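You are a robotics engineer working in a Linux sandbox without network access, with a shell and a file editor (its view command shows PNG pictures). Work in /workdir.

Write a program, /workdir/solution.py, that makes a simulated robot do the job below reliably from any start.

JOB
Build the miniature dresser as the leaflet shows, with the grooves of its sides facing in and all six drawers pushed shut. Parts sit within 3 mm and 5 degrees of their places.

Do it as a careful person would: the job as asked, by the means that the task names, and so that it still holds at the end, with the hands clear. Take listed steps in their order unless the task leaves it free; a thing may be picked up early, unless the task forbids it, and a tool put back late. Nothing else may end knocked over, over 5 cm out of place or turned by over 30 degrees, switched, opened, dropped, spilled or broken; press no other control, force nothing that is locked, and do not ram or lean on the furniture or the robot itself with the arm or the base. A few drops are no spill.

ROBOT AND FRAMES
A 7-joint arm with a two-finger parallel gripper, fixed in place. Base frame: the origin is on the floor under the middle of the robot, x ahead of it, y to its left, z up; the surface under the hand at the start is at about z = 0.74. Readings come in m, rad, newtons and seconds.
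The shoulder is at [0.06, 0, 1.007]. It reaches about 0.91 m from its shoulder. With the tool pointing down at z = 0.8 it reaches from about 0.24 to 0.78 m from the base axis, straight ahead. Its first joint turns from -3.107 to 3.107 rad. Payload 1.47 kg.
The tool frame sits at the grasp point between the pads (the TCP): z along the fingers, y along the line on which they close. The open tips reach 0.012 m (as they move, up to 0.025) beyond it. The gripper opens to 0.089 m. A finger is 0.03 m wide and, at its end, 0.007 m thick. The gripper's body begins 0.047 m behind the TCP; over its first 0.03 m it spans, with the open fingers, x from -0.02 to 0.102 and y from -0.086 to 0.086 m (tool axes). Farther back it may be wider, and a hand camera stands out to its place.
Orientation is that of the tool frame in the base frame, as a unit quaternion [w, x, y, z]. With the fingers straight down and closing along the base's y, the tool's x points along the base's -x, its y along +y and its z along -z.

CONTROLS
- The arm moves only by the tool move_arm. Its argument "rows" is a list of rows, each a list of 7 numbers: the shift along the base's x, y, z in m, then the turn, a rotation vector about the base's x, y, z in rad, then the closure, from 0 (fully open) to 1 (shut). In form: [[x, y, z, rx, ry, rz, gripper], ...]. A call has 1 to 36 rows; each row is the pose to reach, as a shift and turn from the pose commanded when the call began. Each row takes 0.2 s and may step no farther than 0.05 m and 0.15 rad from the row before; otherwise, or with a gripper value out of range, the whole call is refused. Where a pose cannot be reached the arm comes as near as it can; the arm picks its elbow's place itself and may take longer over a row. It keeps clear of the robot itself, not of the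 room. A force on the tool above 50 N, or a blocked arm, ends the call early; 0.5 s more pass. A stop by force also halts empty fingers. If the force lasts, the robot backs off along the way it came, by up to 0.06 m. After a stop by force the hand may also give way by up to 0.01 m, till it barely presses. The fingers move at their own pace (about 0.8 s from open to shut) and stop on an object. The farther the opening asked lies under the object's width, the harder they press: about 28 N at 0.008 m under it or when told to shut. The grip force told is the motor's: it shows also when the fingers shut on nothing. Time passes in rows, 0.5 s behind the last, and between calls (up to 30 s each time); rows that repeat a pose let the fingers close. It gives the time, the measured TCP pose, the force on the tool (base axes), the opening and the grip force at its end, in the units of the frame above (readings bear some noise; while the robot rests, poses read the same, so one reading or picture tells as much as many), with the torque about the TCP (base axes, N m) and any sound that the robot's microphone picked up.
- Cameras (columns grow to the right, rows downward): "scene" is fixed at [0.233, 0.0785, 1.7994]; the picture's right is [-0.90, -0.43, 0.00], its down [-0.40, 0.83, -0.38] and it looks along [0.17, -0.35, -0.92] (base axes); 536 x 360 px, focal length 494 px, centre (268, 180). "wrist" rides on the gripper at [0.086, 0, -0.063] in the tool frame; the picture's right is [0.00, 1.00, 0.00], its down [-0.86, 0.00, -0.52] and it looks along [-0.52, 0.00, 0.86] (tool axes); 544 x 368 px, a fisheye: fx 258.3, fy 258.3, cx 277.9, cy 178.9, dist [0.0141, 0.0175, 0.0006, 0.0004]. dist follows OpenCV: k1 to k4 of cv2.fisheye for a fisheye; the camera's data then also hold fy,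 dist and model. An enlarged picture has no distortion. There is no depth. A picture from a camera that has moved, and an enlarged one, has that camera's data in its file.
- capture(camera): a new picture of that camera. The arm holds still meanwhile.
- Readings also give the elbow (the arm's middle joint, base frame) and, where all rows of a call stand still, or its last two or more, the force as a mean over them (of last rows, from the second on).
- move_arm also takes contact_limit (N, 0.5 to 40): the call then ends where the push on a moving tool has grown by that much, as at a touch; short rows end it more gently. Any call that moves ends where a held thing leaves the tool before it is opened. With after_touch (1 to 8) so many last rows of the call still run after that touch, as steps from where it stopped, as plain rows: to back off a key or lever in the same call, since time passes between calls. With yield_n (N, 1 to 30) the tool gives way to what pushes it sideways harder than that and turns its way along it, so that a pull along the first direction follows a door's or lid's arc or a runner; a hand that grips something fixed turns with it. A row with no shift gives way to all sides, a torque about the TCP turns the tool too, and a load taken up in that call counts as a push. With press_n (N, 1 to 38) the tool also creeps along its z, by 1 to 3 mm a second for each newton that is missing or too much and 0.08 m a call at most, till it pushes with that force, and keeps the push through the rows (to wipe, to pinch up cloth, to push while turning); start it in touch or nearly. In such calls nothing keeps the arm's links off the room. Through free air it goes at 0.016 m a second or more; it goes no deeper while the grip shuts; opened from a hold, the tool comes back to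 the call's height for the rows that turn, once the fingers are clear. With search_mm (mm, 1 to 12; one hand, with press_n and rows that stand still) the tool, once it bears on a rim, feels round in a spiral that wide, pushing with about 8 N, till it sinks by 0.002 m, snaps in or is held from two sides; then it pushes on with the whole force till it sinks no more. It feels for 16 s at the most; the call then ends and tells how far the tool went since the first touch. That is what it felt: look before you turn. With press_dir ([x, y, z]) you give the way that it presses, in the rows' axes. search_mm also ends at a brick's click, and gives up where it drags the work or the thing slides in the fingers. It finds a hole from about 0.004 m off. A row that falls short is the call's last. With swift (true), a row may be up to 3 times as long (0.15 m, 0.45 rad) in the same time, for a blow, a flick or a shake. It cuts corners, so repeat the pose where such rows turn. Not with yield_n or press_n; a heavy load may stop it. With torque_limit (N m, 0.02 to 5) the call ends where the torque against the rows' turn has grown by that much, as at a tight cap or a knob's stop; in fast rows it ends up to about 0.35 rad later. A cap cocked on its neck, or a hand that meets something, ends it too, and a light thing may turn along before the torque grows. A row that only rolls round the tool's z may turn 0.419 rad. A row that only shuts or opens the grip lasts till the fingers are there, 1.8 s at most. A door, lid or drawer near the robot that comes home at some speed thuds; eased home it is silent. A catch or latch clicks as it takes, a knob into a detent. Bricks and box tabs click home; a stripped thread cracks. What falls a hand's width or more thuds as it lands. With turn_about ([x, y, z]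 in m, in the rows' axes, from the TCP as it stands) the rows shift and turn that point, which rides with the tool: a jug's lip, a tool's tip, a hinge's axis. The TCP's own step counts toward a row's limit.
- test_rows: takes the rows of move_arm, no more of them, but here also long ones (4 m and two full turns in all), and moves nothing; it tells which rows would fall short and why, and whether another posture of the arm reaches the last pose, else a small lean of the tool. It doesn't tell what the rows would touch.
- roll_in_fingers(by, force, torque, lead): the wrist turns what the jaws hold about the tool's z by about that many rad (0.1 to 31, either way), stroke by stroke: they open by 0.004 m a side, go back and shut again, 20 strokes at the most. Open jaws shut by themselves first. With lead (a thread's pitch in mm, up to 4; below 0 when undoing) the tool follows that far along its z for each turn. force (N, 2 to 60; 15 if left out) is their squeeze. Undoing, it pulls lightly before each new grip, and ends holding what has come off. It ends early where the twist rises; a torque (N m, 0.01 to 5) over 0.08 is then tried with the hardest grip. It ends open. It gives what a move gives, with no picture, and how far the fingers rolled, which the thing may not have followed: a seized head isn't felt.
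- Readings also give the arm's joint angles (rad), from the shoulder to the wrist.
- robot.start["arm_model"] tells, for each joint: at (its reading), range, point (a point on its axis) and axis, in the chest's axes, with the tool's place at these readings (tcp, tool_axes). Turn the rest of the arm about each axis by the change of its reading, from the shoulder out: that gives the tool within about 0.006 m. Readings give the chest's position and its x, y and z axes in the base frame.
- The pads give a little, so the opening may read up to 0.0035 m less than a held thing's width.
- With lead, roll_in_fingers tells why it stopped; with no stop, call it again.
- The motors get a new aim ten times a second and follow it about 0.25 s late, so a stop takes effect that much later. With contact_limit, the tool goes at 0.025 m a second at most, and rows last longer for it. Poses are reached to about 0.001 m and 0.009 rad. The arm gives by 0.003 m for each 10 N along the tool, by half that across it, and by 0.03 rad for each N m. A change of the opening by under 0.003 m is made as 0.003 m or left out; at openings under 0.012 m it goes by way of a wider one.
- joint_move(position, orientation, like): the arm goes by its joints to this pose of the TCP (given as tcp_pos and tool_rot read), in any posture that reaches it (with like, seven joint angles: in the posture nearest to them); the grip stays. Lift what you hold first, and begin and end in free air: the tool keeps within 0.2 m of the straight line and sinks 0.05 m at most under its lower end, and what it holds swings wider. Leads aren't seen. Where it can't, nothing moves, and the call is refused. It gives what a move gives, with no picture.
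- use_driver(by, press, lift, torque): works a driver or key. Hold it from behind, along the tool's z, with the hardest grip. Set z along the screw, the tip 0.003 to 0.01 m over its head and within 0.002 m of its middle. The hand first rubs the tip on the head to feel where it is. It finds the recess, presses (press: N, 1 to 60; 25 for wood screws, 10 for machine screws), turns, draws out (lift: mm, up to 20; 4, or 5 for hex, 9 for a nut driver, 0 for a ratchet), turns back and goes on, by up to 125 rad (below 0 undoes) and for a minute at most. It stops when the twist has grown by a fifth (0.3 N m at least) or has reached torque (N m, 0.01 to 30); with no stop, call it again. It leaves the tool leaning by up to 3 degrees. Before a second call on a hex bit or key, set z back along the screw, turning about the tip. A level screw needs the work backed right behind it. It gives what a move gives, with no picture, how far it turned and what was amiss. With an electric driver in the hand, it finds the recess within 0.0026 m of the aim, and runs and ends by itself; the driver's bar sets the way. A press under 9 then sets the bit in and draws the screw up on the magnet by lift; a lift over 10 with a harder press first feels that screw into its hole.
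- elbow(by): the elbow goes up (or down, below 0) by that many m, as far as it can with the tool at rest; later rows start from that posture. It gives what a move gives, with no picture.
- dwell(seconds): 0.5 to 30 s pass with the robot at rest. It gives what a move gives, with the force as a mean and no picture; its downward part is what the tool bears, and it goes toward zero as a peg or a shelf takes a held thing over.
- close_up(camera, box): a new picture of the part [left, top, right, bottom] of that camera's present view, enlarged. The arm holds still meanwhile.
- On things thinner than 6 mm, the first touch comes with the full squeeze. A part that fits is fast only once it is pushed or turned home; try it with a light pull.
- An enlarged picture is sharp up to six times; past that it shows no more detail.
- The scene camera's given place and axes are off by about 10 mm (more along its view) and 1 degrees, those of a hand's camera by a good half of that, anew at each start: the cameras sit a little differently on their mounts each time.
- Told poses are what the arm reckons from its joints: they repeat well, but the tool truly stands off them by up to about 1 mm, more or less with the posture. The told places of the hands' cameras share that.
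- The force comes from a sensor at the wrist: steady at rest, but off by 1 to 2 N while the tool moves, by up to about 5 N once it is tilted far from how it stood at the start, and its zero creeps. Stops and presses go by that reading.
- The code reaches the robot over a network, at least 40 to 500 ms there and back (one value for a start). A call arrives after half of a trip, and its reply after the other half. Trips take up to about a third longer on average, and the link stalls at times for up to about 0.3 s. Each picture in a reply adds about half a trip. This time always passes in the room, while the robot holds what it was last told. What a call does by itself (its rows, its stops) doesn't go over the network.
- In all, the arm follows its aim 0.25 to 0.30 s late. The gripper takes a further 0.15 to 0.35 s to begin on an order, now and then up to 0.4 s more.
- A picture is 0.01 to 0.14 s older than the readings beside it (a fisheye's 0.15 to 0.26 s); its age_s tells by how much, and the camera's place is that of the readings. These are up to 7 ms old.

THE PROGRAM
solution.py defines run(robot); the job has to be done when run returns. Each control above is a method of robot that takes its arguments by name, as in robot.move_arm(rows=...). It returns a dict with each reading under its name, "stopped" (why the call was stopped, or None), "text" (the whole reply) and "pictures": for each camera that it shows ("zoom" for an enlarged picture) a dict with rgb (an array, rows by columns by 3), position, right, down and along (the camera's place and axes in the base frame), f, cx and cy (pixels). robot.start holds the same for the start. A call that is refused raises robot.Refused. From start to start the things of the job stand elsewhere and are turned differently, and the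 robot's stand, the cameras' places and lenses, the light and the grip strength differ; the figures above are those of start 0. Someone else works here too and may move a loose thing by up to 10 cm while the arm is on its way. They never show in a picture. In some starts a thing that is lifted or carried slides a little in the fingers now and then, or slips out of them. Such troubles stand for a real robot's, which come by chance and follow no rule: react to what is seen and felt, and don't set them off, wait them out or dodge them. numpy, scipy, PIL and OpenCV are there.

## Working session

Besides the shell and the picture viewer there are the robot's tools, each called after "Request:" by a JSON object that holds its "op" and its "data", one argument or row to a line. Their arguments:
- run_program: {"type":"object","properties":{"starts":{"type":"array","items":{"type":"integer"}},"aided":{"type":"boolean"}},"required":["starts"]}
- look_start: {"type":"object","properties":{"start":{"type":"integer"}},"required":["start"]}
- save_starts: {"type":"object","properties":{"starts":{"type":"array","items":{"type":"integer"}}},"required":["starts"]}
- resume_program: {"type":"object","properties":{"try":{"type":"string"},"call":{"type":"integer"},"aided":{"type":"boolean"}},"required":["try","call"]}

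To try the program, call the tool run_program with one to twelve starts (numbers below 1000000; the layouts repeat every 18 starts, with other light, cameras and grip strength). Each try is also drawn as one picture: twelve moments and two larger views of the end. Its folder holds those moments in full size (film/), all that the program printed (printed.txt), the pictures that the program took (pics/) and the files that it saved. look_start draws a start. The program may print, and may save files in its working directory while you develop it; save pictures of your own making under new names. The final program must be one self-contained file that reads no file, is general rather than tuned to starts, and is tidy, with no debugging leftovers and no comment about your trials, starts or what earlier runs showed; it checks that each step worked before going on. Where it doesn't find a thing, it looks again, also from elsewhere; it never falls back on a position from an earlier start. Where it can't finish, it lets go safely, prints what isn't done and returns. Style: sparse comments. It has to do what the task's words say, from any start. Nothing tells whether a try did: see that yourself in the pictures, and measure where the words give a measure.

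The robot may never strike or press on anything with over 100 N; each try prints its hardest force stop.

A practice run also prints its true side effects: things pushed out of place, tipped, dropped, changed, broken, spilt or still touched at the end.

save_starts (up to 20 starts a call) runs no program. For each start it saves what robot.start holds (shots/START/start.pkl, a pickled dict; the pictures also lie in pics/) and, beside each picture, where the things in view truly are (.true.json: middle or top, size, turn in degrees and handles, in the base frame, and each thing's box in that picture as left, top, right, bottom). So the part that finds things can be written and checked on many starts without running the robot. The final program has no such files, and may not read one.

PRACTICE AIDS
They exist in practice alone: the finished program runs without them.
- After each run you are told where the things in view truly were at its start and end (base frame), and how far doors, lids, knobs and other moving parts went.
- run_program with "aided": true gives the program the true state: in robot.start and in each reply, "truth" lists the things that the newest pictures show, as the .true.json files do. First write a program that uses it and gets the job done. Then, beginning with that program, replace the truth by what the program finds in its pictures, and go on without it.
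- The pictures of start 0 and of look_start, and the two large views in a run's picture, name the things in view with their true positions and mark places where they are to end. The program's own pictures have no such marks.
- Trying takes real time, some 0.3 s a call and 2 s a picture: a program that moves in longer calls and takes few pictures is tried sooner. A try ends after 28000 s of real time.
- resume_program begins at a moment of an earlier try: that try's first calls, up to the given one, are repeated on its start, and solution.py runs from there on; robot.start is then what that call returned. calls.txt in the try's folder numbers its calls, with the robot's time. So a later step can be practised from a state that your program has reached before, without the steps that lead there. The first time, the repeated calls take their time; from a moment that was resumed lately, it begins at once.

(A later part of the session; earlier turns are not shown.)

View /workdir/start0/pics/000_scene.png

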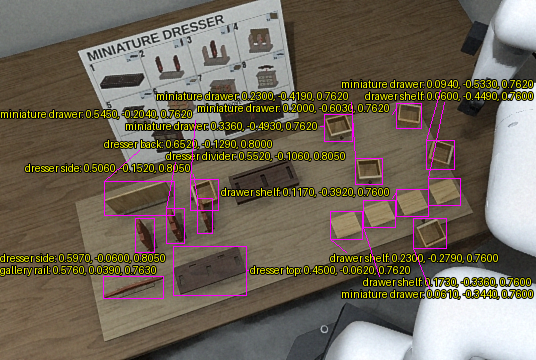

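```bash
cd /workdir && ls runs; ls runs/014*; 
```

```text
002_start1
003_start0
004_start13
005_start13
006_start14
007_start13
008_start3
009_start3
010_start3
011_start3
012_start3
013_start18
013_start20
013_start21
013_start22
013_start26
013_start31
014_start36
014_start40
014_start44
014_start46
014_start49
014_start51
runs/014_start36:
calls.txt
film
film.png
fit_001_0.jpg
fit_002_0.jpg
fit_003_0.jpg
fit_004_0.jpg
fit_005_0.jpg
fit_006_0.jpg
fit_007_0.jpg
fit_008_0.jpg
fit_009_0.jpg
fit_010_0.jpg
fit_011_0.jpg
fit_012_0.jpg
fit_013_0.jpg
fit_014_0.jpg
fit_015_0.jpg
fit_016_0.jpg
fit_017_0.jpg
fit_018_0.jpg
fit_019_0.jpg
fit_020_0.jpg
fit_021_0.jpg
fit_022_0.jpg
fit_023_0.jpg
fit_024_0.jpg
fit_025_0.jpg
fit_026_0.jpg
fit_027_0.jpg
fit_028_0.jpg
fit_029_0.jpg
fit_030_0.jpg
fit_031_0.jpg
fit_032_0.jpg
fit_033_0.jpg
fit_034_0.jpg
fit_035_0.jpg
fit_036_0.jpg
fit_037_0.jpg
fit_038_0.jpg
fit_039_0.jpg
fit_040_0.jpg
fit_041_0.jpg
fit_042_0.jpg
fit_043_0.jpg
fit_044_0.jpg
fit_045_0.jpg
fit_046_0.jpg
fit_047_0.jpg
fit_048_0.jpg
fit_049_0.jpg
fit_050_0.jpg
fit_051_0.jpg
fit_052_0.jpg
fit_053_0.jpg
fit_054_0.jpg
fit_055_0.jpg
fit_056_0.jpg
fit_057_0.jpg
fit_058_0.jpg
fit_059_0.jpg
fit_060_0.jpg
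fit_061_0.jpg
fit_062_0.jpg
fit_063_0.jpg
fit_064_0.jpg
fit_065_0.jpg
fit_066_0.jpg
fit_067_0.jpg
fit_068_0.jpg
fit_069_0.jpg
fit_070_0.jpg
fit_071_0.jpg
fit_072_0.jpg
fit_073_0.jpg
fit_074_0.jpg
fit_075_0.jpg
fit_076_0.jpg
fit_077_0.jpg
fit_078_0.jpg
fit_079_0.jpg
fit_080_0.jpg
fit_081_0.jpg
fit_082_0.jpg
fit_083_0.jpg
fit_084_0.jpg
fit_085_0.jpg
fit_086_0.jpg
fit_087_0.jpg
fit_088_0.jpg
fit_089_0.jpg
fit_090_0.jpg
fit_091_0.jpg
fit_092_0.jpg
fit_093_0.jpg
fit_094_0.jpg
fit_095_0.jpg
fit_096_0.jpg
fit_097_0.jpg
fit_098_0.jpg
fit_099_0.jpg
fit_100_0.jpg
fit_101_0.jpg
fit_102_0.jpg
fit_103_0.jpg
fit_104_0.jpg
fit_105_0.jpg
fit_106_0.jpg
fit_107_0.jpg
fit_108_0.jpg
fit_109_0.jpg
fit_110_0.jpg
fit_111_0.jpg
fit_112_0.jpg
fit_113_0.jpg
fit_114_0.jpg
fit_115_0.jpg
fit_116_0.jpg
fit_117_0.jpg
fit_118_0.jpg
fit_119_0.jpg
fit_120_0.jpg
fit_121_0.jpg
fit_122_0.jpg
fit_123_0.jpg
fit_124_0.jpg
fit_125_0.jpg
fit_126_0.jpg
fit_127_0.jpg
fit_128_0.jpg
fit_129_0.jpg
fit_130_0.jpg
fit_131_0.jpg
fit_132_0.jpg
fit_133_0.jpg
fit_134_0.jpg
fit_135_0.jpg
fit_136_0.jpg
fit_137_0.jpg
fit_138_0.jpg
fit_139_0.jpg
fit_140_0.jpg
fit_141_0.jpg
fit_142_0.jpg
fit_143_0.jpg
fit_144_0.jpg
fit_145_0.jpg
log.pkl
log.txt
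pics
printed.txt
solution.py

runs/014_start40:
calls.txt
film
film.png
fit_001_0.jpg
fit_002_0.jpg
fit_003_0.jpg
fit_004_0.jpg
fit_005_0.jpg
fit_006_0.jpg
fit_007_0.jpg
fit_008_0.jpg
fit_009_0.jpg
fit_010_0.jpg
fit_011_0.jpg
fit_012_0.jpg
fit_013_0.jpg
fit_014_0.jpg
fit_015_0.jpg
fit_016_0.jpg
fit_017_0.jpg
fit_018_0.jpg
fit_019_0.jpg
fit_020_0.jpg
fit_021_0.jpg
fit_022_0.jpg
fit_023_0.jpg
fit_024_0.jpg
fit_025_0.jpg
fit_026_0.jpg
fit_027_0.jpg
fit_028_0.jpg
fit_029_0.jpg
fit_030_0.jpg
fit_031_0.jpg
fit_032_0.jpg
fit_033_0.jpg
fit_034_0.jpg
fit_035_0.jpg
fit_036_0.jpg
fit_037_0.jpg
fit_038_0.jpg
fit_039_0.jpg
fit_040_0.jpg
fit_041_0.jpg
fit_042_0.jpg
fit_043_0.jpg
fit_044_0.jpg
fit_045_0.jpg
fit_046_0.jpg
fit_047_0.jpg
fit_048_0.jpg
fit_049_0.jpg
fit_050_0.jpg
fit_051_0.jpg
fit_052_0.jpg
fit_053_0.jpg
fit_054_0.jpg
fit_055_0.jpg
fit_056_0.jpg
fit_057_0.jpg
fit_058_0.jpg
fit_059_0.jpg
fit_060_0.jpg
fit_061_0.jpg
fit_062_0.jpg
fit_063_0.jpg
fit_064_0.jpg
fit_065_0.jpg
fit_066_0.jpg
fit_067_0.jpg
fit_068_0.jpg
fit_069_0.jpg
fit_070_0.jpg
fit_071_0.jpg
fit_072_0.jpg
fit_073_0.jpg
fit_074_0.jpg
fit_075_0.jpg
fit_076_0.jpg
fit_077_0.jpg
fit_078_0.jpg
fit_079_0.jpg
fit_080_0.jpg
fit_081_0.jpg
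fit_082_0.jpg
fit_083_0.jpg
fit_084_0.jpg
fit_085_0.jpg
fit_086_0.jpg
fit_087_0.jpg
fit_088_0.jpg
fit_089_0.jpg
fit_090_0.jpg
fit_091_0.jpg
fit_092_0.jpg
fit_093_0.jpg
fit_094_0.jpg
fit_095_0.jpg
fit_096_0.jpg
fit_097_0.jpg
fit_098_0.jpg
fit_099_0.jpg
fit_100_0.jpg
fit_101_0.jpg
fit_102_0.jpg
fit_103_0.jpg
fit_104_0.jpg
fit_105_0.jpg
fit_106_0.jpg
fit_107_0.jpg
fit_108_0.jpg
fit_109_0.jpg
fit_110_0.jpg
fit_111_0.jpg
fit_112_0.jpg
fit_113_0.jpg
fit_114_0.jpg
fit_115_0.jpg
fit_116_0.jpg
fit_117_0.jpg
fit_118_0.jpg
fit_119_0.jpg
fit_120_0.jpg
fit_121_0.jpg
fit_122_0.jpg
fit_123_0.jpg
fit_124_0.jpg
fit_125_0.jpg
fit_126_0.jpg
fit_127_0.jpg
fit_128_0.jpg
fit_129_0.jpg
fit_130_0.jpg
fit_131_0.jpg
fit_132_0.jpg
fit_133_0.jpg
fit_134_0.jpg
fit_135_0.jpg
fit_136_0.jpg
fit_137_0.jpg
fit_138_0.jpg
fit_139_0.jpg
fit_140_0.jpg
fit_141_0.jpg
fit_142_0.jpg
fit_143_0.jpg
fit_144_0.jpg
fit_145_0.jpg
fit_146_0.jpg
fit_147_0.jpg
fit_148_0.jpg
fit_149_0.jpg
fit_150_0.jpg
fit_151_0.jpg
fit_152_0.jpg
fit_153_0.jpg
fit_154_0.jpg
fit_155_0.jpg
fit_156_0.jpg
fit_157_0.jpg
fit_158_0.jpg
fit_159_0.jpg
fit_160_0.jpg
fit_161_0.jpg
fit_162_0.jpg
fit_163_0.jpg
fit_164_0.jpg
fit_165_0.jpg
fit_166_0.jpg
fit_167_0.jpg
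fit_168_0.jpg
log.pkl
log.txt
pics
printed.txt
solution.py

runs/014_start44:
calls.txt
film
film.png
fit_001_0.jpg
fit_002_0.jpg
fit_003_0.jpg
fit_004_0.jpg
fit_005_0.jpg
fit_006_0.jpg
fit_007_0.jpg
fit_008_0.jpg
fit_009_0.jpg
fit_010_0.jpg
fit_011_0.jpg
fit_012_0.jpg
fit_013_0.jpg
fit_014_0.jpg
fit_015_0.jpg
fit_016_0.jpg
fit_017_0.jpg
fit_018_0.jpg
fit_019_0.jpg
fit_020_0.jpg
fit_021_0.jpg
fit_022_0.jpg
fit_023_0.jpg
fit_024_0.jpg
fit_025_0.jpg
fit_026_0.jpg
fit_027_0.jpg
fit_028_0.jpg
fit_029_0.jpg
fit_030_0.jpg
fit_031_0.jpg
fit_032_0.jpg
fit_033_0.jpg
fit_034_0.jpg
fit_035_0.jpg
fit_036_0.jpg
fit_037_0.jpg
fit_038_0.jpg
fit_039_0.jpg
fit_040_0.jpg
fit_041_0.jpg
fit_042_0.jpg
fit_043_0.jpg
fit_044_0.jpg
fit_045_0.jpg
fit_046_0.jpg
fit_047_0.jpg
fit_048_0.jpg
fit_049_0.jpg
fit_050_0.jpg
fit_051_0.jpg
fit_052_0.jpg
fit_053_0.jpg
fit_054_0.jpg
fit_055_0.jpg
fit_056_0.jpg
fit_057_0.jpg
fit_058_0.jpg
fit_059_0.jpg
fit_060_0.jpg
fit_061_0.jpg
fit_062_0.jpg
fit_063_0.jpg
fit_064_0.jpg
fit_065_0.jpg
fit_066_0.jpg
fit_067_0.jpg
fit_068_0.jpg
fit_069_0.jpg
fit_070_0.jpg
fit_071_0.jpg
fit_072_0.jpg
fit_073_0.jpg
fit_074_0.jpg
fit_075_0.jpg
log.pkl
log.txt
pics
printed.txt
solution.py

runs/014_start46:
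calls.txt
film
film.png
fit_001_0.jpg
fit_002_0.jpg
fit_003_0.jpg
fit_004_0.jpg
fit_005_0.jpg
fit_006_0.jpg
fit_007_0.jpg
fit_008_0.jpg
fit_009_0.jpg
fit_010_0.jpg
fit_011_0.jpg
fit_012_0.jpg
fit_013_0.jpg
fit_014_0.jpg
fit_015_0.jpg
fit_016_0.jpg
fit_017_0.jpg
fit_018_0.jpg
fit_019_0.jpg
fit_020_0.jpg
fit_021_0.jpg
fit_022_0.jpg
fit_023_0.jpg
fit_024_0.jpg
fit_025_0.jpg
fit_026_0.jpg
fit_027_0.jpg
fit_028_0.jpg
fit_029_0.jpg
fit_030_0.jpg
fit_031_0.jpg
fit_032_0.jpg
fit_033_0.jpg
fit_034_0.jpg
fit_035_0.jpg
fit_036_0.jpg
fit_037_0.jpg
fit_038_0.jpg
fit_039_0.jpg
fit_040_0.jpg
fit_041_0.jpg
fit_042_0.jpg
fit_043_0.jpg
fit_044_0.jpg
fit_045_0.jpg
fit_046_0.jpg
fit_047_0.jpg
fit_048_0.jpg
fit_049_0.jpg
fit_050_0.jpg
fit_051_0.jpg
fit_052_0.jpg
fit_053_0.jpg
fit_054_0.jpg
fit_055_0.jpg
fit_056_0.jpg
fit_057_0.jpg
fit_058_0.jpg
fit_059_0.jpg
fit_060_0.jpg
fit_061_0.jpg
fit_062_0.jpg
fit_063_0.jpg
fit_064_0.jpg
fit_065_0.jpg
fit_066_0.jpg
fit_067_0.jpg
fit_068_0.jpg
fit_069_0.jpg
fit_070_0.jpg
fit_071_0.jpg
fit_072_0.jpg
fit_073_0.jpg
fit_074_0.jpg
fit_075_0.jpg
fit_076_0.jpg
fit_077_0.jpg
fit_078_0.jpg
fit_079_0.jpg
fit_080_0.jpg
fit_081_0.jpg
fit_082_0.jpg
fit_083_0.jpg
fit_084_0.jpg
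fit_085_0.jpg
fit_086_0.jpg
fit_087_0.jpg
fit_088_0.jpg
fit_089_0.jpg
fit_090_0.jpg
fit_091_0.jpg
fit_092_0.jpg
fit_093_0.jpg
fit_094_0.jpg
fit_095_0.jpg
fit_096_0.jpg
fit_097_0.jpg
fit_098_0.jpg
fit_099_0.jpg
fit_100_0.jpg
fit_101_0.jpg
fit_102_0.jpg
fit_103_0.jpg
fit_104_0.jpg
fit_105_0.jpg
fit_106_0.jpg
fit_107_0.jpg
fit_108_0.jpg
fit_109_0.jpg
fit_110_0.jpg
fit_111_0.jpg
fit_112_0.jpg
fit_113_0.jpg
fit_114_0.jpg
fit_115_0.jpg
fit_116_0.jpg
fit_117_0.jpg
fit_118_0.jpg
fit_119_0.jpg
fit_120_0.jpg
fit_121_0.jpg
fit_122_0.jpg
fit_123_0.jpg
fit_124_0.jpg
fit_125_0.jpg
fit_126_0.jpg
fit_127_0.jpg
fit_128_0.jpg
fit_129_0.jpg
fit_130_0.jpg
fit_131_0.jpg
fit_132_0.jpg
fit_133_0.jpg
fit_134_0.jpg
fit_135_0.jpg
fit_136_0.jpg
fit_137_0.jpg
fit_138_0.jpg
fit_139_0.jpg
fit_140_0.jpg
fit_141_0.jpg
fit_142_0.jpg
fit_143_0.jpg
fit_144_0.jpg
fit_145_0.jpg
fit_146_0.jpg
fit_147_0.jpg
fit_148_0.jpg
fit_149_0.jpg
fit_150_0.jpg
fit_151_0.jpg
fit_152_0.jpg
fit_153_0.jpg
fit_154_0.jpg
fit_155_0.jpg
fit_156_0.jpg
fit_157_0.jpg
fit_158_0.jpg
fit_159_0.jpg
fit_160_0.jpg
fit_161_0.jpg
fit_162_0.jpg
fit_163_0.jpg
fit_164_0.jpg
fit_165_0.jpg
log.pkl
log.txt
pics
printed.txt
solution.py

runs/014_start49:
calls.txt
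film
film.png
fit_001_0.jpg
fit_002_0.jpg
fit_003_0.jpg
fit_004_0.jpg
fit_005_0.jpg
fit_006_0.jpg
fit_007_0.jpg
fit_008_0.jpg
fit_009_0.jpg
fit_010_0.jpg
fit_011_0.jpg
fit_012_0.jpg
fit_013_0.jpg
fit_014_0.jpg
fit_015_0.jpg
fit_016_0.jpg
fit_017_0.jpg
fit_018_0.jpg
fit_019_0.jpg
fit_020_0.jpg
fit_021_0.jpg
fit_022_0.jpg
fit_023_0.jpg
fit_024_0.jpg
fit_025_0.jpg
fit_026_0.jpg
fit_027_0.jpg
fit_028_0.jpg
fit_029_0.jpg
fit_030_0.jpg
fit_031_0.jpg
fit_032_0.jpg
fit_033_0.jpg
fit_034_0.jpg
fit_035_0.jpg
fit_036_0.jpg
fit_037_0.jpg
fit_038_0.jpg
fit_039_0.jpg
fit_040_0.jpg
fit_041_0.jpg
fit_042_0.jpg
fit_043_0.jpg
fit_044_0.jpg
fit_045_0.jpg
fit_046_0.jpg
fit_047_0.jpg
fit_048_0.jpg
fit_049_0.jpg
fit_050_0.jpg
fit_051_0.jpg
fit_052_0.jpg
fit_053_0.jpg
fit_054_0.jpg
fit_055_0.jpg
fit_056_0.jpg
fit_057_0.jpg
fit_058_0.jpg
fit_059_0.jpg
fit_060_0.jpg
fit_061_0.jpg
fit_062_0.jpg
fit_063_0.jpg
fit_064_0.jpg
fit_065_0.jpg
fit_066_0.jpg
fit_067_0.jpg
fit_068_0.jpg
fit_069_0.jpg
fit_070_0.jpg
fit_071_0.jpg
fit_072_0.jpg
fit_073_0.jpg
fit_074_0.jpg
fit_075_0.jpg
fit_076_0.jpg
fit_077_0.jpg
fit_078_0.jpg
fit_079_0.jpg
fit_080_0.jpg
fit_081_0.jpg
fit_082_0.jpg
fit_083_0.jpg
fit_084_0.jpg
fit_085_0.jpg
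fit_086_0.jpg
fit_087_0.jpg
fit_088_0.jpg
fit_089_0.jpg
fit_090_0.jpg
fit_091_0.jpg
fit_092_0.jpg
fit_093_0.jpg
fit_094_0.jpg
fit_095_0.jpg
fit_096_0.jpg
fit_097_0.jpg
fit_098_0.jpg
fit_099_0.jpg
fit_100_0.jpg
fit_101_0.jpg
fit_102_0.jpg
fit_103_0.jpg
fit_104_0.jpg
fit_105_0.jpg
fit_106_0.jpg
fit_107_0.jpg
fit_108_0.jpg
fit_109_0.jpg
fit_110_0.jpg
fit_111_0.jpg
fit_112_0.jpg
fit_113_0.jpg
fit_114_0.jpg
fit_115_0.jpg
fit_116_0.jpg
fit_117_0.jpg
fit_118_0.jpg
fit_119_0.jpg
fit_120_0.jpg
fit_121_0.jpg
fit_122_0.jpg
fit_123_0.jpg
fit_124_0.jpg
fit_125_0.jpg
fit_126_0.jpg
fit_127_0.jpg
fit_128_0.jpg
fit_129_0.jpg
fit_130_0.jpg
fit_131_0.jpg
fit_132_0.jpg
fit_133_0.jpg
fit_134_0.jpg
fit_135_0.jpg
fit_136_0.jpg
fit_137_0.jpg
fit_138_0.jpg
fit_139_0.jpg
fit_140_0.jpg
fit_141_0.jpg
fit_142_0.jpg
fit_143_0.jpg
fit_144_0.jpg
fit_145_0.jpg
fit_146_0.jpg
fit_147_0.jpg
fit_148_0.jpg
fit_149_0.jpg
fit_150_0.jpg
fit_151_0.jpg
fit_152_0.jpg
fit_153_0.jpg
fit_154_0.jpg
fit_155_0.jpg
fit_156_0.jpg
fit_157_0.jpg
fit_158_0.jpg
fit_159_0.jpg
fit_160_0.jpg
fit_161_0.jpg
fit_162_0.jpg
fit_163_0.jpg
fit_164_0.jpg
fit_165_0.jpg
fit_166_0.jpg
fit_167_0.jpg
fit_168_0.jpg
fit_169_0.jpg
fit_170_0.jpg
fit_171_0.jpg
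fit_172_0.jpg
fit_173_0.jpg
fit_174_0.jpg
fit_175_0.jpg
fit_176_0.jpg
fit_177_0.jpg
fit_178_0.jpg
fit_179_0.jpg
fit_180_0.jpg
fit_181_0.jpg
fit_182_0.jpg
fit_183_0.jpg
fit_184_0.jpg
fit_185_0.jpg
fit_186_0.jpg
fit_187_0.jpg
fit_188_0.jpg
fit_189_0.jpg
fit_190_0.jpg
fit_191_0.jpg
fit_192_0.jpg
fit_193_0.jpg
fit_194_0.jpg
fit_195_0.jpg
fit_196_0.jpg
log.pkl
log.txt
pics
printed.txt
solution.py

runs/014_start51:
calls.txt
film
film.png
fit_001_0.jpg
fit_002_0.jpg
fit_003_0.jpg
fit_004_0.jpg
fit_005_0.jpg
fit_006_0.jpg
fit_007_0.jpg
fit_008_0.jpg
fit_009_0.jpg
fit_010_0.jpg
fit_011_0.jpg
fit_012_0.jpg
fit_013_0.jpg
fit_014_0.jpg
fit_015_0.jpg
fit_016_0.jpg
fit_017_0.jpg
fit_018_0.jpg
fit_019_0.jpg
fit_020_0.jpg
fit_021_0.jpg
fit_022_0.jpg
fit_023_0.jpg
fit_024_0.jpg
fit_025_0.jpg
fit_026_0.jpg
fit_027_0.jpg
fit_028_0.jpg
fit_029_0.jpg
fit_030_0.jpg
fit_031_0.jpg
fit_032_0.jpg
fit_033_0.jpg
fit_034_0.jpg
fit_035_0.jpg
fit_036_0.jpg
fit_037_0.jpg
fit_038_0.jpg
fit_039_0.jpg
fit_040_0.jpg
fit_041_0.jpg
fit_042_0.jpg
fit_043_0.jpg
fit_044_0.jpg
fit_045_0.jpg
fit_046_0.jpg
fit_047_0.jpg
fit_048_0.jpg
fit_049_0.jpg
fit_050_0.jpg
fit_051_0.jpg
fit_052_0.jpg
fit_053_0.jpg
fit_054_0.jpg
fit_055_0.jpg
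fit_056_0.jpg
fit_057_0.jpg
fit_058_0.jpg
fit_059_0.jpg
fit_060_0.jpg
fit_061_0.jpg
fit_062_0.jpg
fit_063_0.jpg
fit_064_0.jpg
fit_065_0.jpg
fit_066_0.jpg
fit_067_0.jpg
fit_068_0.jpg
fit_069_0.jpg
fit_070_0.jpg
fit_071_0.jpg
fit_072_0.jpg
fit_073_0.jpg
fit_074_0.jpg
fit_075_0.jpg
fit_076_0.jpg
fit_077_0.jpg
fit_078_0.jpg
fit_079_0.jpg
fit_080_0.jpg
fit_081_0.jpg
fit_082_0.jpg
fit_083_0.jpg
fit_084_0.jpg
fit_085_0.jpg
fit_086_0.jpg
fit_087_0.jpg
fit_088_0.jpg
fit_089_0.jpg
fit_090_0.jpg
fit_091_0.jpg
fit_092_0.jpg
fit_093_0.jpg
fit_094_0.jpg
fit_095_0.jpg
fit_096_0.jpg
fit_097_0.jpg
fit_098_0.jpg
fit_099_0.jpg
fit_100_0.jpg
fit_101_0.jpg
fit_102_0.jpg
fit_103_0.jpg
fit_104_0.jpg
fit_105_0.jpg
fit_106_0.jpg
fit_107_0.jpg
fit_108_0.jpg
fit_109_0.jpg
fit_110_0.jpg
fit_111_0.jpg
fit_112_0.jpg
fit_113_0.jpg
fit_114_0.jpg
fit_115_0.jpg
fit_116_0.jpg
fit_117_0.jpg
fit_118_0.jpg
fit_119_0.jpg
fit_120_0.jpg
fit_121_0.jpg
fit_122_0.jpg
fit_123_0.jpg
fit_124_0.jpg
fit_125_0.jpg
fit_126_0.jpg
fit_127_0.jpg
fit_128_0.jpg
fit_129_0.jpg
fit_130_0.jpg
fit_131_0.jpg
fit_132_0.jpg
fit_133_0.jpg
fit_134_0.jpg
fit_135_0.jpg
fit_136_0.jpg
fit_137_0.jpg
fit_138_0.jpg
fit_139_0.jpg
fit_140_0.jpg
fit_141_0.jpg
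fit_142_0.jpg
fit_143_0.jpg
fit_144_0.jpg
fit_145_0.jpg
fit_146_0.jpg
fit_147_0.jpg
fit_148_0.jpg
fit_149_0.jpg
fit_150_0.jpg
fit_151_0.jpg
fit_152_0.jpg
fit_153_0.jpg
fit_154_0.jpg
fit_155_0.jpg
fit_156_0.jpg
fit_157_0.jpg
fit_158_0.jpg
fit_159_0.jpg
fit_160_0.jpg
fit_161_0.jpg
fit_162_0.jpg
log.pkl
log.txt
pics
printed.txt
solution.py
```

```bash
cd /workdir && for s in 36 40 44 46 49 51; do echo "--- $s"; cat runs/014_start$s/printed.txt | cut -c1-150 | head -24; done; grep -n "== lower left shelf" -A42 runs/014_start51/log.txt | cut -c1-200 | sed 's/ q=\[.*\]//' | head -60
```

```text
--- 36
@365 bottom left drawer: the drawer isn't where it was
@385 bottom left drawer: the arm was stopped on its way (stopped in row 4: the held thing left the tool; the commanded pose is now the measured one)
@515 middle right drawer: the arm was stopped on its way (stopped in row 14: the held thing left the tool; the commanded pose is now the measured one)
@564 make room middle right drawer
@609 middle right drawer: the middle right drawer doesn't sit in its place
@696 make room middle right drawer
@704 make room middle right drawer
@712 make room middle right drawer
@720 make room middle right drawer
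@724 Traceback (most recent call last):
  File "solution.py", line 1622, in run
    main(b)
    ~~~~^^^
  File "solution.py", line 1615, in main
    else: b.build()
          ~~~~~~~^^
  File "solution.py", line 1484, in build
    self.assemble()
    ~~~~~~~~~~~~~^^
  File "solution.py", line 1501, in assemble
    raise Trouble(f"the {slot.name} couldn't be fitted")
<run_path>.Trouble: the middle right drawer couldn't be fitted

@724 filled 12 t 1268.8
--- 40
@555 make room upper right drawer
@600 upper right drawer: the upper right drawer doesn't sit in its place
@705 make room upper right drawer
@705 upper right drawer: no drawer can be brought to its place
@786 make room upper right drawer
@786 upper right drawer: no drawer can be brought to its place
@864 make room upper right drawer
@864 upper right drawer: no drawer can be brought to its place
@942 make room upper right drawer
@942 upper right drawer: no drawer can be brought to its place
@1020 make room upper right drawer
@1020 upper right drawer: no drawer can be brought to its place
@1098 make room upper right drawer
@1098 upper right drawer: no drawer can be brought to its place
@1176 make room upper right drawer
@1176 upper right drawer: no drawer can be brought to its place
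@1267 make room upper right drawer
@1267 upper right drawer: no drawer can be brought to its place
@1267 Traceback (most recent call last):
  File "solution.py", line 1622, in run
    main(b)
    ~~~~^^^
  File "solution.py", line 1615, in main
    else: b.build()
--- 44
@198 back: there is no free way
@269 back: the back doesn't go in
@269 back: the place is out of reach
@269 back: the place is out of reach
@269 back: the place is out of reach
@269 back: the place is out of reach
@269 back: the place is out of reach
@269 back: the place is out of reach
@269 back: the place is out of reach
@269 back: the place is out of reach
@269 Traceback (most recent call last):
  File "solution.py", line 1622, in run
    main(b)
    ~~~~^^^
  File "solution.py", line 1615, in main
    else: b.build()
          ~~~~~~~^^
  File "solution.py", line 1484, in build
    self.assemble()
    ~~~~~~~~~~~~~^^
  File "solution.py", line 1501, in assemble
    raise Trouble(f"the {slot.name} couldn't be fitted")
<run_path>.Trouble: the back couldn't be fitted

--- 46
@515 make room upper left drawer
@573 make room upper right drawer
@586 upper right drawer: the arm was stopped on its way (stopped in row 9: the held thing left the tool; the commanded pose is now the measured one)
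@641 upper right drawer: the upper right drawer doesn't sit in its place
@722 make room upper right drawer
@722 upper right drawer: no drawer can be brought to its place
@810 make room upper right drawer
@810 upper right drawer: no drawer can be brought to its place
@898 make room upper right drawer
@898 upper right drawer: no drawer can be brought to its place
@987 make room upper right drawer
@987 upper right drawer: no drawer can be brought to its place
@1072 make room upper right drawer
@1072 upper right drawer: no drawer can be brought to its place
@1160 make room upper right drawer
@1160 upper right drawer: no drawer can be brought to its place
@1248 make room upper right drawer
@1248 upper right drawer: no drawer can be brought to its place
@1336 make room upper right drawer
@1336 upper right drawer: no drawer can be brought to its place
@1336 Traceback (most recent call last):
  File "solution.py", line 1622, in run
    main(b)
    ~~~~^^^
--- 49
@232 back: the back doesn't go in
@577 upper left drawer: the drawer isn't where it was
@632 upper left drawer: the upper left drawer doesn't sit in its place
@772 upper left drawer: the upper left drawer isn't seen in its place
@881 make room upper left drawer
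@881 upper left drawer: no drawer can be brought to its place
@978 make room upper left drawer
@978 upper left drawer: no drawer can be brought to its place
@1052 make room upper left drawer
@1052 upper left drawer: no drawer can be brought to its place
@1139 make room upper left drawer
@1139 upper left drawer: no drawer can be brought to its place
@1213 make room upper left drawer
@1213 upper left drawer: no drawer can be brought to its place
@1287 make room upper left drawer
@1287 upper left drawer: no drawer can be brought to its place
@1384 make room upper left drawer
@1384 upper left drawer: no drawer can be brought to its place
@1384 Traceback (most recent call last):
  File "solution.py", line 1622, in run
    main(b)
    ~~~~^^^
  File "solution.py", line 1615, in main
    else: b.build()
--- 51
@436 make room middle left drawer
@483 make room middle right drawer
@528 make room upper left drawer
@535 upper left drawer: the drawer isn't where it was
@576 upper left drawer: the upper left drawer doesn't sit in its place
@615 upper left drawer: the upper left drawer doesn't sit in its place
@625 make room upper left drawer
@673 make room upper right drawer
@673 upper right drawer: no drawer can be brought to its place
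@708 make room upper right drawer
@708 upper right drawer: no drawer can be brought to its place
@741 make room upper right drawer
@741 upper right drawer: no drawer can be brought to its place
@774 make room upper right drawer
@774 upper right drawer: no drawer can be brought to its place
@807 make room upper right drawer
@807 upper right drawer: no drawer can be brought to its place
@840 make room upper right drawer
@840 upper right drawer: no drawer can be brought to its place
@874 make room upper right drawer
@874 upper right drawer: no drawer can be brought to its place
@907 make room upper right drawer
@907 upper right drawer: no drawer can be brought to its place
@940 make room upper right drawer
288:== lower left shelf mark 233 t=410
289-  take shelf[ 134. -159.   -8.][ 1.  0. -0.] cost 2.23 room 9 g [  0. -27.  16.] [ 0.    0.17 -0.98] [ 0.61  0.41 -0.    1.86 -0.03  1.03 -0.16]
290-  [234] move_arm rows=14 lim=None t=416.7 p=[482.4 290.6 929.1] F=[0.7 0.8 0. ] w=66.4 
291-   planned [ 0.62  0.3  -0.    1.74 -0.03  1.26 -0.17]
292-  [235] joint_move rows=0 lim=None t=418.0 p=[482.  290.2 928.6] F=[ 0.7  0.5 -0.1] w=66.4 
293-  [236] move_arm rows=4 lim=None t=419.4 p=[483.2 290.3 836.3] F=[0.5 0.5 0.1] w=66.4 
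294-  [237] move_arm rows=1 lim=None t=420.7 p=[482.8 290.  835.9] F=[0.7 0.6 0.1] w=75.2 
295-  fit 54 @239 shelf: d=[-0.94  0.52 -0.07][-0.76  0.09 -0.01] err=[0.05 0.2  0.2 ][0.17 0.25 0.19] sup=0.88 bal=0.75 ev=87 n=354
296-  [240] move_arm rows=12 lim=6.0 t=425.6 p=[475.  284.2 776.5] F=[0.7 0.3 0. ] w=75.2 
297-  [241] move_arm rows=1 lim=None t=426.8 p=[475.1 284.3 776.7] F=[0.6 0.5 0.3] w=57.2 
298-  [242] move_arm rows=6 lim=None t=428.6 p=[475.1 284.2 801.7] F=[ 0.7  0.3 -0.3] w=57.2 
299-  fit 55 @244 shelf held: d=[-0.15  0.19  0.08][ 0.29 -0.12 -0.37] err=[0.28 0.16 0.28][0.22 0.15 0.23] sup=0.84 bal=0.67 ev=68 n=276
300-  [245] move_arm rows=25 lim=None t=436.1 p=[409.9 400.1 926.3] F=[ 0.4  0.9 -0.6] w=57.2 
301-  [246] move_arm rows=5 lim=None t=437.8 p=[385.3 426.7 928.6] F=[ 0.2  0.7 -0.5] w=57.2 
302-  [247] move_arm rows=4 lim=None t=440.0 p=[385.9 427.7 815. ] F=[ 0.1  0.9 -0.2] w=57.2 
303-  fit 56 @249 shelf held: d=[ 0.42 -0.52 -0.67][0.18 0.04 0.37] err=[0.34 0.2  0.35][0.26 0.19 0.28] sup=0.80 bal=0.52 ev=54 n=237
304-  fit 57 @249 base+: d=[-0.27  0.79  0.17][-0.01 -0.06 -0.08] err=[0.05 0.17 0.11][0.09 0.07 0.13] sup=0.72 bal=0.71 ev=77 n=344
305-  [250] move_arm rows=5 lim=6.0 t=443.3 p=[394.6 437.7 814.9] F=[ 0.3  0.9 -0.3] w=57.2 
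306-  fit 58 @252 shelf held: d=[ 0.24 -0.15  0.24][-0.11 -0.09 -0.24] err=[0.35 0.2  0.35][0.27 0.19 0.28] sup=0.86 bal=0.57 ev=60 n=235
307-  fit 59 @252 base+: d=[-0.16  0.47  0.18][ 0.02 -0.05 -0.1 ] err=[0.05 0.16 0.1 ][0.09 0.07 0.1 ] sup=0.60 bal=0.60 ev=63 n=425
308-  [253] move_arm rows=1 lim=6.0 t=445.8 p=[394.4 437.7 814.7] F=[ 0.5  0.9 -0.1] w=57.2 
309-  [254] move_arm rows=21 lim=7.0 t=450.7 p=[417.9 461.8 814.8] F=[ 0.4  0.7 -0.6] w=57.2 
310-  fit 60 @256 shelf held: d=[ 0.33 -0.45 -0.13][0.17 0.22 0.22] err=[0.51 0.17 0.52][0.43 0.21 0.48] sup=0.85 bal=0.54 ev=58 n=244
311-  pushed in: out 17.05 stop 17
312-  [257] move_arm rows=1 lim=None t=453.4 p=[417.9 461.8 814.8] F=[ 0.4  0.7 -0.5] w=65.6 
313-  [258] move_arm rows=4 lim=None t=454.8 p=[399.2 442.6 814.9] F=[ 0.7  0.8 -0.4] w=65.6 
314-  [259] move_arm rows=1 lim=None t=456.3 p=[399.2 442.3 814.7] F=[ 0.4  0.7 -0.4] w=21.6 
315-  [260] move_arm rows=2 lim=None t=457.5 p=[403.2 446.6 817.5] F=[ 0.3  0.8 -0.5] w=21.6 
316-  [261] move_arm rows=12 lim=9.0 t=460.5 p=[419.1 461.4 817.2] F=[ 0.3  0.6 -0.7] w=21.6 
317-  [262] move_arm rows=5 lim=None t=462.1 p=[398.8 442.1 847.1] F=[ 0.7  0.8 -0.1] w=21.6 
318-  [263] move_arm rows=1 lim=None t=463.6 p=[398.8 442.4 847.1] F=[ 0.4  0.8 -0.5] w=72.0 
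319-  fit 61 @265 base+: d=[-0.04  0.27  0.3 ][ 0.02 -0.15 -0.15] err=[0.03 0.09 0.08][0.08 0.04 0.07] sup=0.67 bal=0.64 ev=131 n=742
320-  fit 62 @265 shelf: d=[ 0.14 -0.13 -0.06][ 0.05 -0.2   0.52] err=[0.25 0.6  0.37][0.18 0.4  0.61] sup=0.87 bal=0.55 ev=55 n=232
321-  EXAMINED lower left shelf [ 0.14 -0.13 -0.06] 0.6
322-== lower right shelf mark 265 t=465
323-  take shelf[ 215. -160.   -9.][   0. -180.   -2.] cost 2.63 room 7 g [  0. -27.  16.] [ 0.    0.17 -0.98] [ 0.47  0.46 -0.    1.78 -0.05  1.04 -0.3 ]
324-  [266] move_arm rows=23 lim=None t=472.3 p=[519.7 280.3 927.6] F=[0.4 0.5 0. ] w=72.0 
325-  [267] move_arm rows=5 lim=None t=474.1 p=[538.8 232.7 929.8] F=[0.4 0.4 0. ] w=72.0 
326-  [268] move_arm rows=4 lim=None t=475.5 p=[538.8 233.1 837.7] F=[0.5 0.3 0.4] w=72.0 
327-  [269] move_arm rows=1 lim=None t=476.4 p=[538.6 233.1 837.7] F=[0.6 0.5 0. ] w=72.0 
328-  fit 63 @271 shelf: d=[-1.13  0.81 -0.08][-1.16  0.   -0.05] err=[0.05 0.2  0.2 ][0.17 0.26 0.19] sup=0.86 bal=0.68 ev=83 n=356
329-  [272] move_arm rows=12 lim=6.0 t=481.1 p=[532.4 227.7 777.2] F=[0.5 0.1 0.1] w=72.0 
330-  [273] move_arm rows=1 lim=None t=482.4 p=[532.4 227.6 777.3] F=[ 0.4 -0.1  0.5] w=57.6 
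```

```bash
cd /workdir && cat tmp/k6.py; echo ------; cat tmp/k4.py; echo -----; cat tmp/k3.py; echo ----; cat tmp/k9.py; cat dev/plan_test.py
```

```text
from dev.load import *
ims=[]
for run,k,off in (('014_start40',136,(-2.3,3.1,-0.5)),('014_start40',138,(-2.3,3.1,-0.5)),('014_start40',147,(-1.8,4.6,0)),('014_start49',184,(0,1.5,0.8)),('014_start49',161,(0.4,1.3,0.7)),('014_start36',137,(0.4,7,0))):
    b,parts,vs,F=case(run,k); M=b.home@shift(*off[:2])@turn('z',off[2])@inv(b.home)
    p=[q for q in b.built if q not in parts][0]
    for q in b.built: q.pose=M@q.pose
    car=[q for q in parts if not(q.slot and q.slot.slides)]
    fit=b.fit(car,vs,M@F['pivot'],(1.5,1.5,0.5,0.1,0.1,0.6))
    for q in b.built: q.pose=fit.motion@q.pose
    p.pose=b.home@p.slot.seat
    f=b.measure(p,vs,(0.5,4,0.4,0.4,0.4,0.6))
    k0=Part(Kind('knob',Shape(KNOB),PALE),p.pose); g=b.fit([k0],vs,p.pose,(0.4,4,0.2,0.01,0.01,0.01))
    print(run,k,fit.d[:3]/MM,fit.d[3:6]/DEG,f'{fit.support:.2f}','drawer',f.d[:3]/MM,f'{f.support:.2f}','knob',g.d[:3]/MM,f'{g.support:.2f}')
    ims.append(draw([fit,f,g],vs[0]))
sheet(ims,3,scale=0.95)
------
from dev.load import *
cases=[]
for run in sorted(glob.glob('runs/014_*')):
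    ks=[]; last=None
    for l in open(run+'/log.txt'):
        if l.startswith('  take'): ks=[]; ok=True
        if 'lim=7' in l: ok=False
        if 'back held' in l and ok and l.split()[2]!=last:
            last=l.split()[2]; ks.append(int(l.split()[1])); cases.append((run[5:],ks[0],ks[-1]))
data=[]
for run,k0,k in cases:
    b,parts,vs,F=case(run,k0); h=inv(vs[0].tool)@parts[0].pose
    b,parts,vs,F=case(run,k); data.append((run,k0,k,b,parts[0],vs[0],h))
C=np.array([[s*65,0,z] for s in (-1,1) for z in (0,102)])*MM
for stress,sig in (((1,1,1),(2,0.4,2,0.6,3,1)),((0.15,1,0.15),(1.5,0.4,2,0.6,1.5,1)),((0.3,3,0.3),(1.5,0.4,2,0.6,1.5,1)),((0.3,3,0.3),(1,0.4,2,0.6,1,1)),((0.1,3,0.1),(1,0.4,2,0.6,1,1))):
    print(stress,sig)
    for slide in (0,3):
        E=[];S=[]
        for run,k0,k,b,p,v,h in data:
            p.pose=v.tool@shift(z=-slide)@h
            f=b.fit([p],[v],v.tool@shift(z=12),sig,stress); h2=inv(v.tool)@f.motion@p.pose
            T=apply(h,C); i=np.argmax(T[:,0]+T[:,2]); e=(apply(h2,C[i])-T[i])/MM
            E.append([e[0],e[2],rotvec(h2@inv(h))[1]/DEG]); S.append(f.support)
        E=np.array(E); print('  slide',slide,'x',np.round(E[:,0],1),'\n     rms',np.sqrt((E**2).mean(0)),'max',np.abs(E).max(0),'sup',min(S),np.mean(S))
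print([(r[-2:],k) for r,_,k,*_ in data])
-----
from dev.load import *
b,parts,vs,F=case('014_start44',37)
arm=b.arm; arm.pose=arm.aim; arm.opening=4; arm.joints=np.array([1.17,0.97,0.06,0.9,0.13,1.13,1.94]); b.floor=TABLE
slot=SLOTS[3]; way=b.way_in(slot,b.held,Grasp(inv(b.hold),4),-1); print(way)
goal=b.home@slot.approach@inv(b.hold); cloud=b.cloud(); t=time.time()
for i in range(100): b.free(goal,cloud)
print('free ms',(time.time()-t)*10,len(cloud), b.free(goal,cloud), b.free(arm.aim,cloud))
for height in (120,160,200,230,260,300,340,380):
    f,s=b.perch(arm.aim,arm.joints,height,cloud),b.perch(goal,way.joints,height,cloud)
    print(height,f and f[1],s and s[1])
    if f and s:
        w=[f[0],*arm.sweep(f[1],s[1]),s[0]]; print(np.round([b.free(p,cloud) for p in w]))
b,parts,vs,F=case('014_start49',181)
for slot in SLOTS[5:15:2]:
    cloud=np.vstack([apply(p.pose,p.kind.bulk.skin) for p in b.built[:6]])
    for lean in (10,15,20):
        height=11 if slot.kind.name=='drawer' else -4
        T=b.home@slot.at(-0.5)@shift(0,-24,height)@DOWN@turn('y',-lean)@shift(15,0,-tip(22))
        print(slot.name,lean,round(b.clearance(Hand.at(22),T,cloud),1),end='; ')
    print()
----
from dev.load import *
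def evs(f):
    if not hasattr(f,'vote') or len(f.vote)!=len(f.weight): return np.zeros(5)
    bg=(f.table(0.8)[:,1:-1]/f.weight[:,None]); far=np.r_[0:4,11:15]; bg=bg[:,far].mean(axis=1); m=bg@f.weight/f.weight.sum()
    r=np.sqrt(f.vote)
    return np.array([(f.vote-0.4)@f.weight,(f.vote-0.25)@f.weight,(f.vote-0.15)@f.weight,(f.vote-0.1-m)@f.weight,(r-0.4)@f.weight])
def margins(b,p,vs):
    kind,pose=p.kind,p.pose; good=[];bad=[]
    for p.kind,t in itertools.product(kind.twins,kind.turns):
        p.pose=pose@t; e=evs(b.measure(p,vs,(1.2,1.2,1.2,1.5,1.5,1.5)))
        (good if p.kind is kind and any(np.allclose(t,s) for s in kind.same) else bad).append(e)
    p.kind,p.pose=kind,pose
    return np.max(good,axis=0)-np.max(bad,axis=0)
R={}
for run in sys.argv[1:]:
    lines=open(f'runs/{run}/log.txt').read().split('\n'); took=False; n=0
    for l in lines:
        if l.startswith('  take'): took=True
        if took and (' drawer: d=' in l or ' side: d=' in l):
            took=False; k=int(l.split()[1]); b,parts,vs,F=case(run,k); p=parts[0]; n+=1
            if n>8: break
            f=b.measure(p,vs,(3,3,1.5,2,2,3)); p.pose=f.pose
            if f.support>0.4: R.setdefault('sight '+p.kind.name,[]).append(margins(b,p,vs))
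    rv=logof(run)['reviews'][0]; b=bench(int(run[-2:])); restore(b,rv['after']); vs=views(run,rv['views'])
    for p in b.parts:
        if p.kind.name in('drawer','side','divider','top'):
            if p.kind.name=='top': continue
            R.setdefault('survey '+p.kind.name,[]).append(margins(b,p,p.shown_in(vs)))
for k,v in R.items(): v=np.array(v); print(k,len(v),'min',v.min(0).round(),'2nd',np.sort(v,0)[1].round(),'med',np.median(v,0).round())
import sys; sys.path.insert(0,'/workdir/dev')
from load import *
for i in map(int,sys.argv[1:]):
    truth=sum((json.load(open(f'/workdir/shots/{i}/pics/000_{c}.true.json'))['things'] for c in ('scene','wrist')),[])
    b=bench(i); b.base.pose=base_from_truth(truth); from_truth(b,truth); out=[]; t=time.time()
    b.leaflet=leaflet(-260,235,112); b.holders=[p.corners for p in b.parts if p.kind.name!='drawer']
    for slot in SLOTS:
        ps=[p for p in b.loose if p.kind is slot.kind]
        if not ps: continue
        pick=b.plan(slot,ps)
        for k in range(3):
            if pick: break
            def take(p): b.pk=p; return True
            def down(pose): out.append('MOVE '+brief(b,b.pk.part)); b.pk.part.pose=pose; out.append('-> '+brief(b,b.pk.part))
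            b.take,b.set_down=take,down
            try: b.make_room(slot)
            except Trouble as e: out.append(str(e)); break
            pick=b.plan(slot,ps)
        part=pick.part if pick else ps[0]
        out.append(f'{slot.kind.name[:2]}{pick.cost:.1f}' if pick else 'NONE')
        LAST=part.pose if not pick else globals().get("LAST")
        part.slot=slot; part.pose=b.home@slot.seat
    print(i,len(b.parts),*out,f'{time.time()-t:.0f}s')
    if 'NONE' in out:
        p=part=[q for q in b.parts if q.slot is SLOTS[14]][0]; p.slot=None; p.pose=LAST
        print(brief(b,p),'radius',norm((p.centre-b.arm.chain.shoulder)[:2]), 'robot at',apply(inv(b.home),b.arm.chain.shoulder)/MM)
        picks=list(b.picks(p,HANDLES[p.kind])); print(len(picks),[(np.round(k.grasp.pose[:3,2],1),round(k.cost,1),bool(b.strain([k.tool])),bool(b.strain([k.tool @ shift(z=-STANDOFF), k.tool, shift(z=25) @ k.tool]))) for k in picks]); print(b.free_places(p))
```

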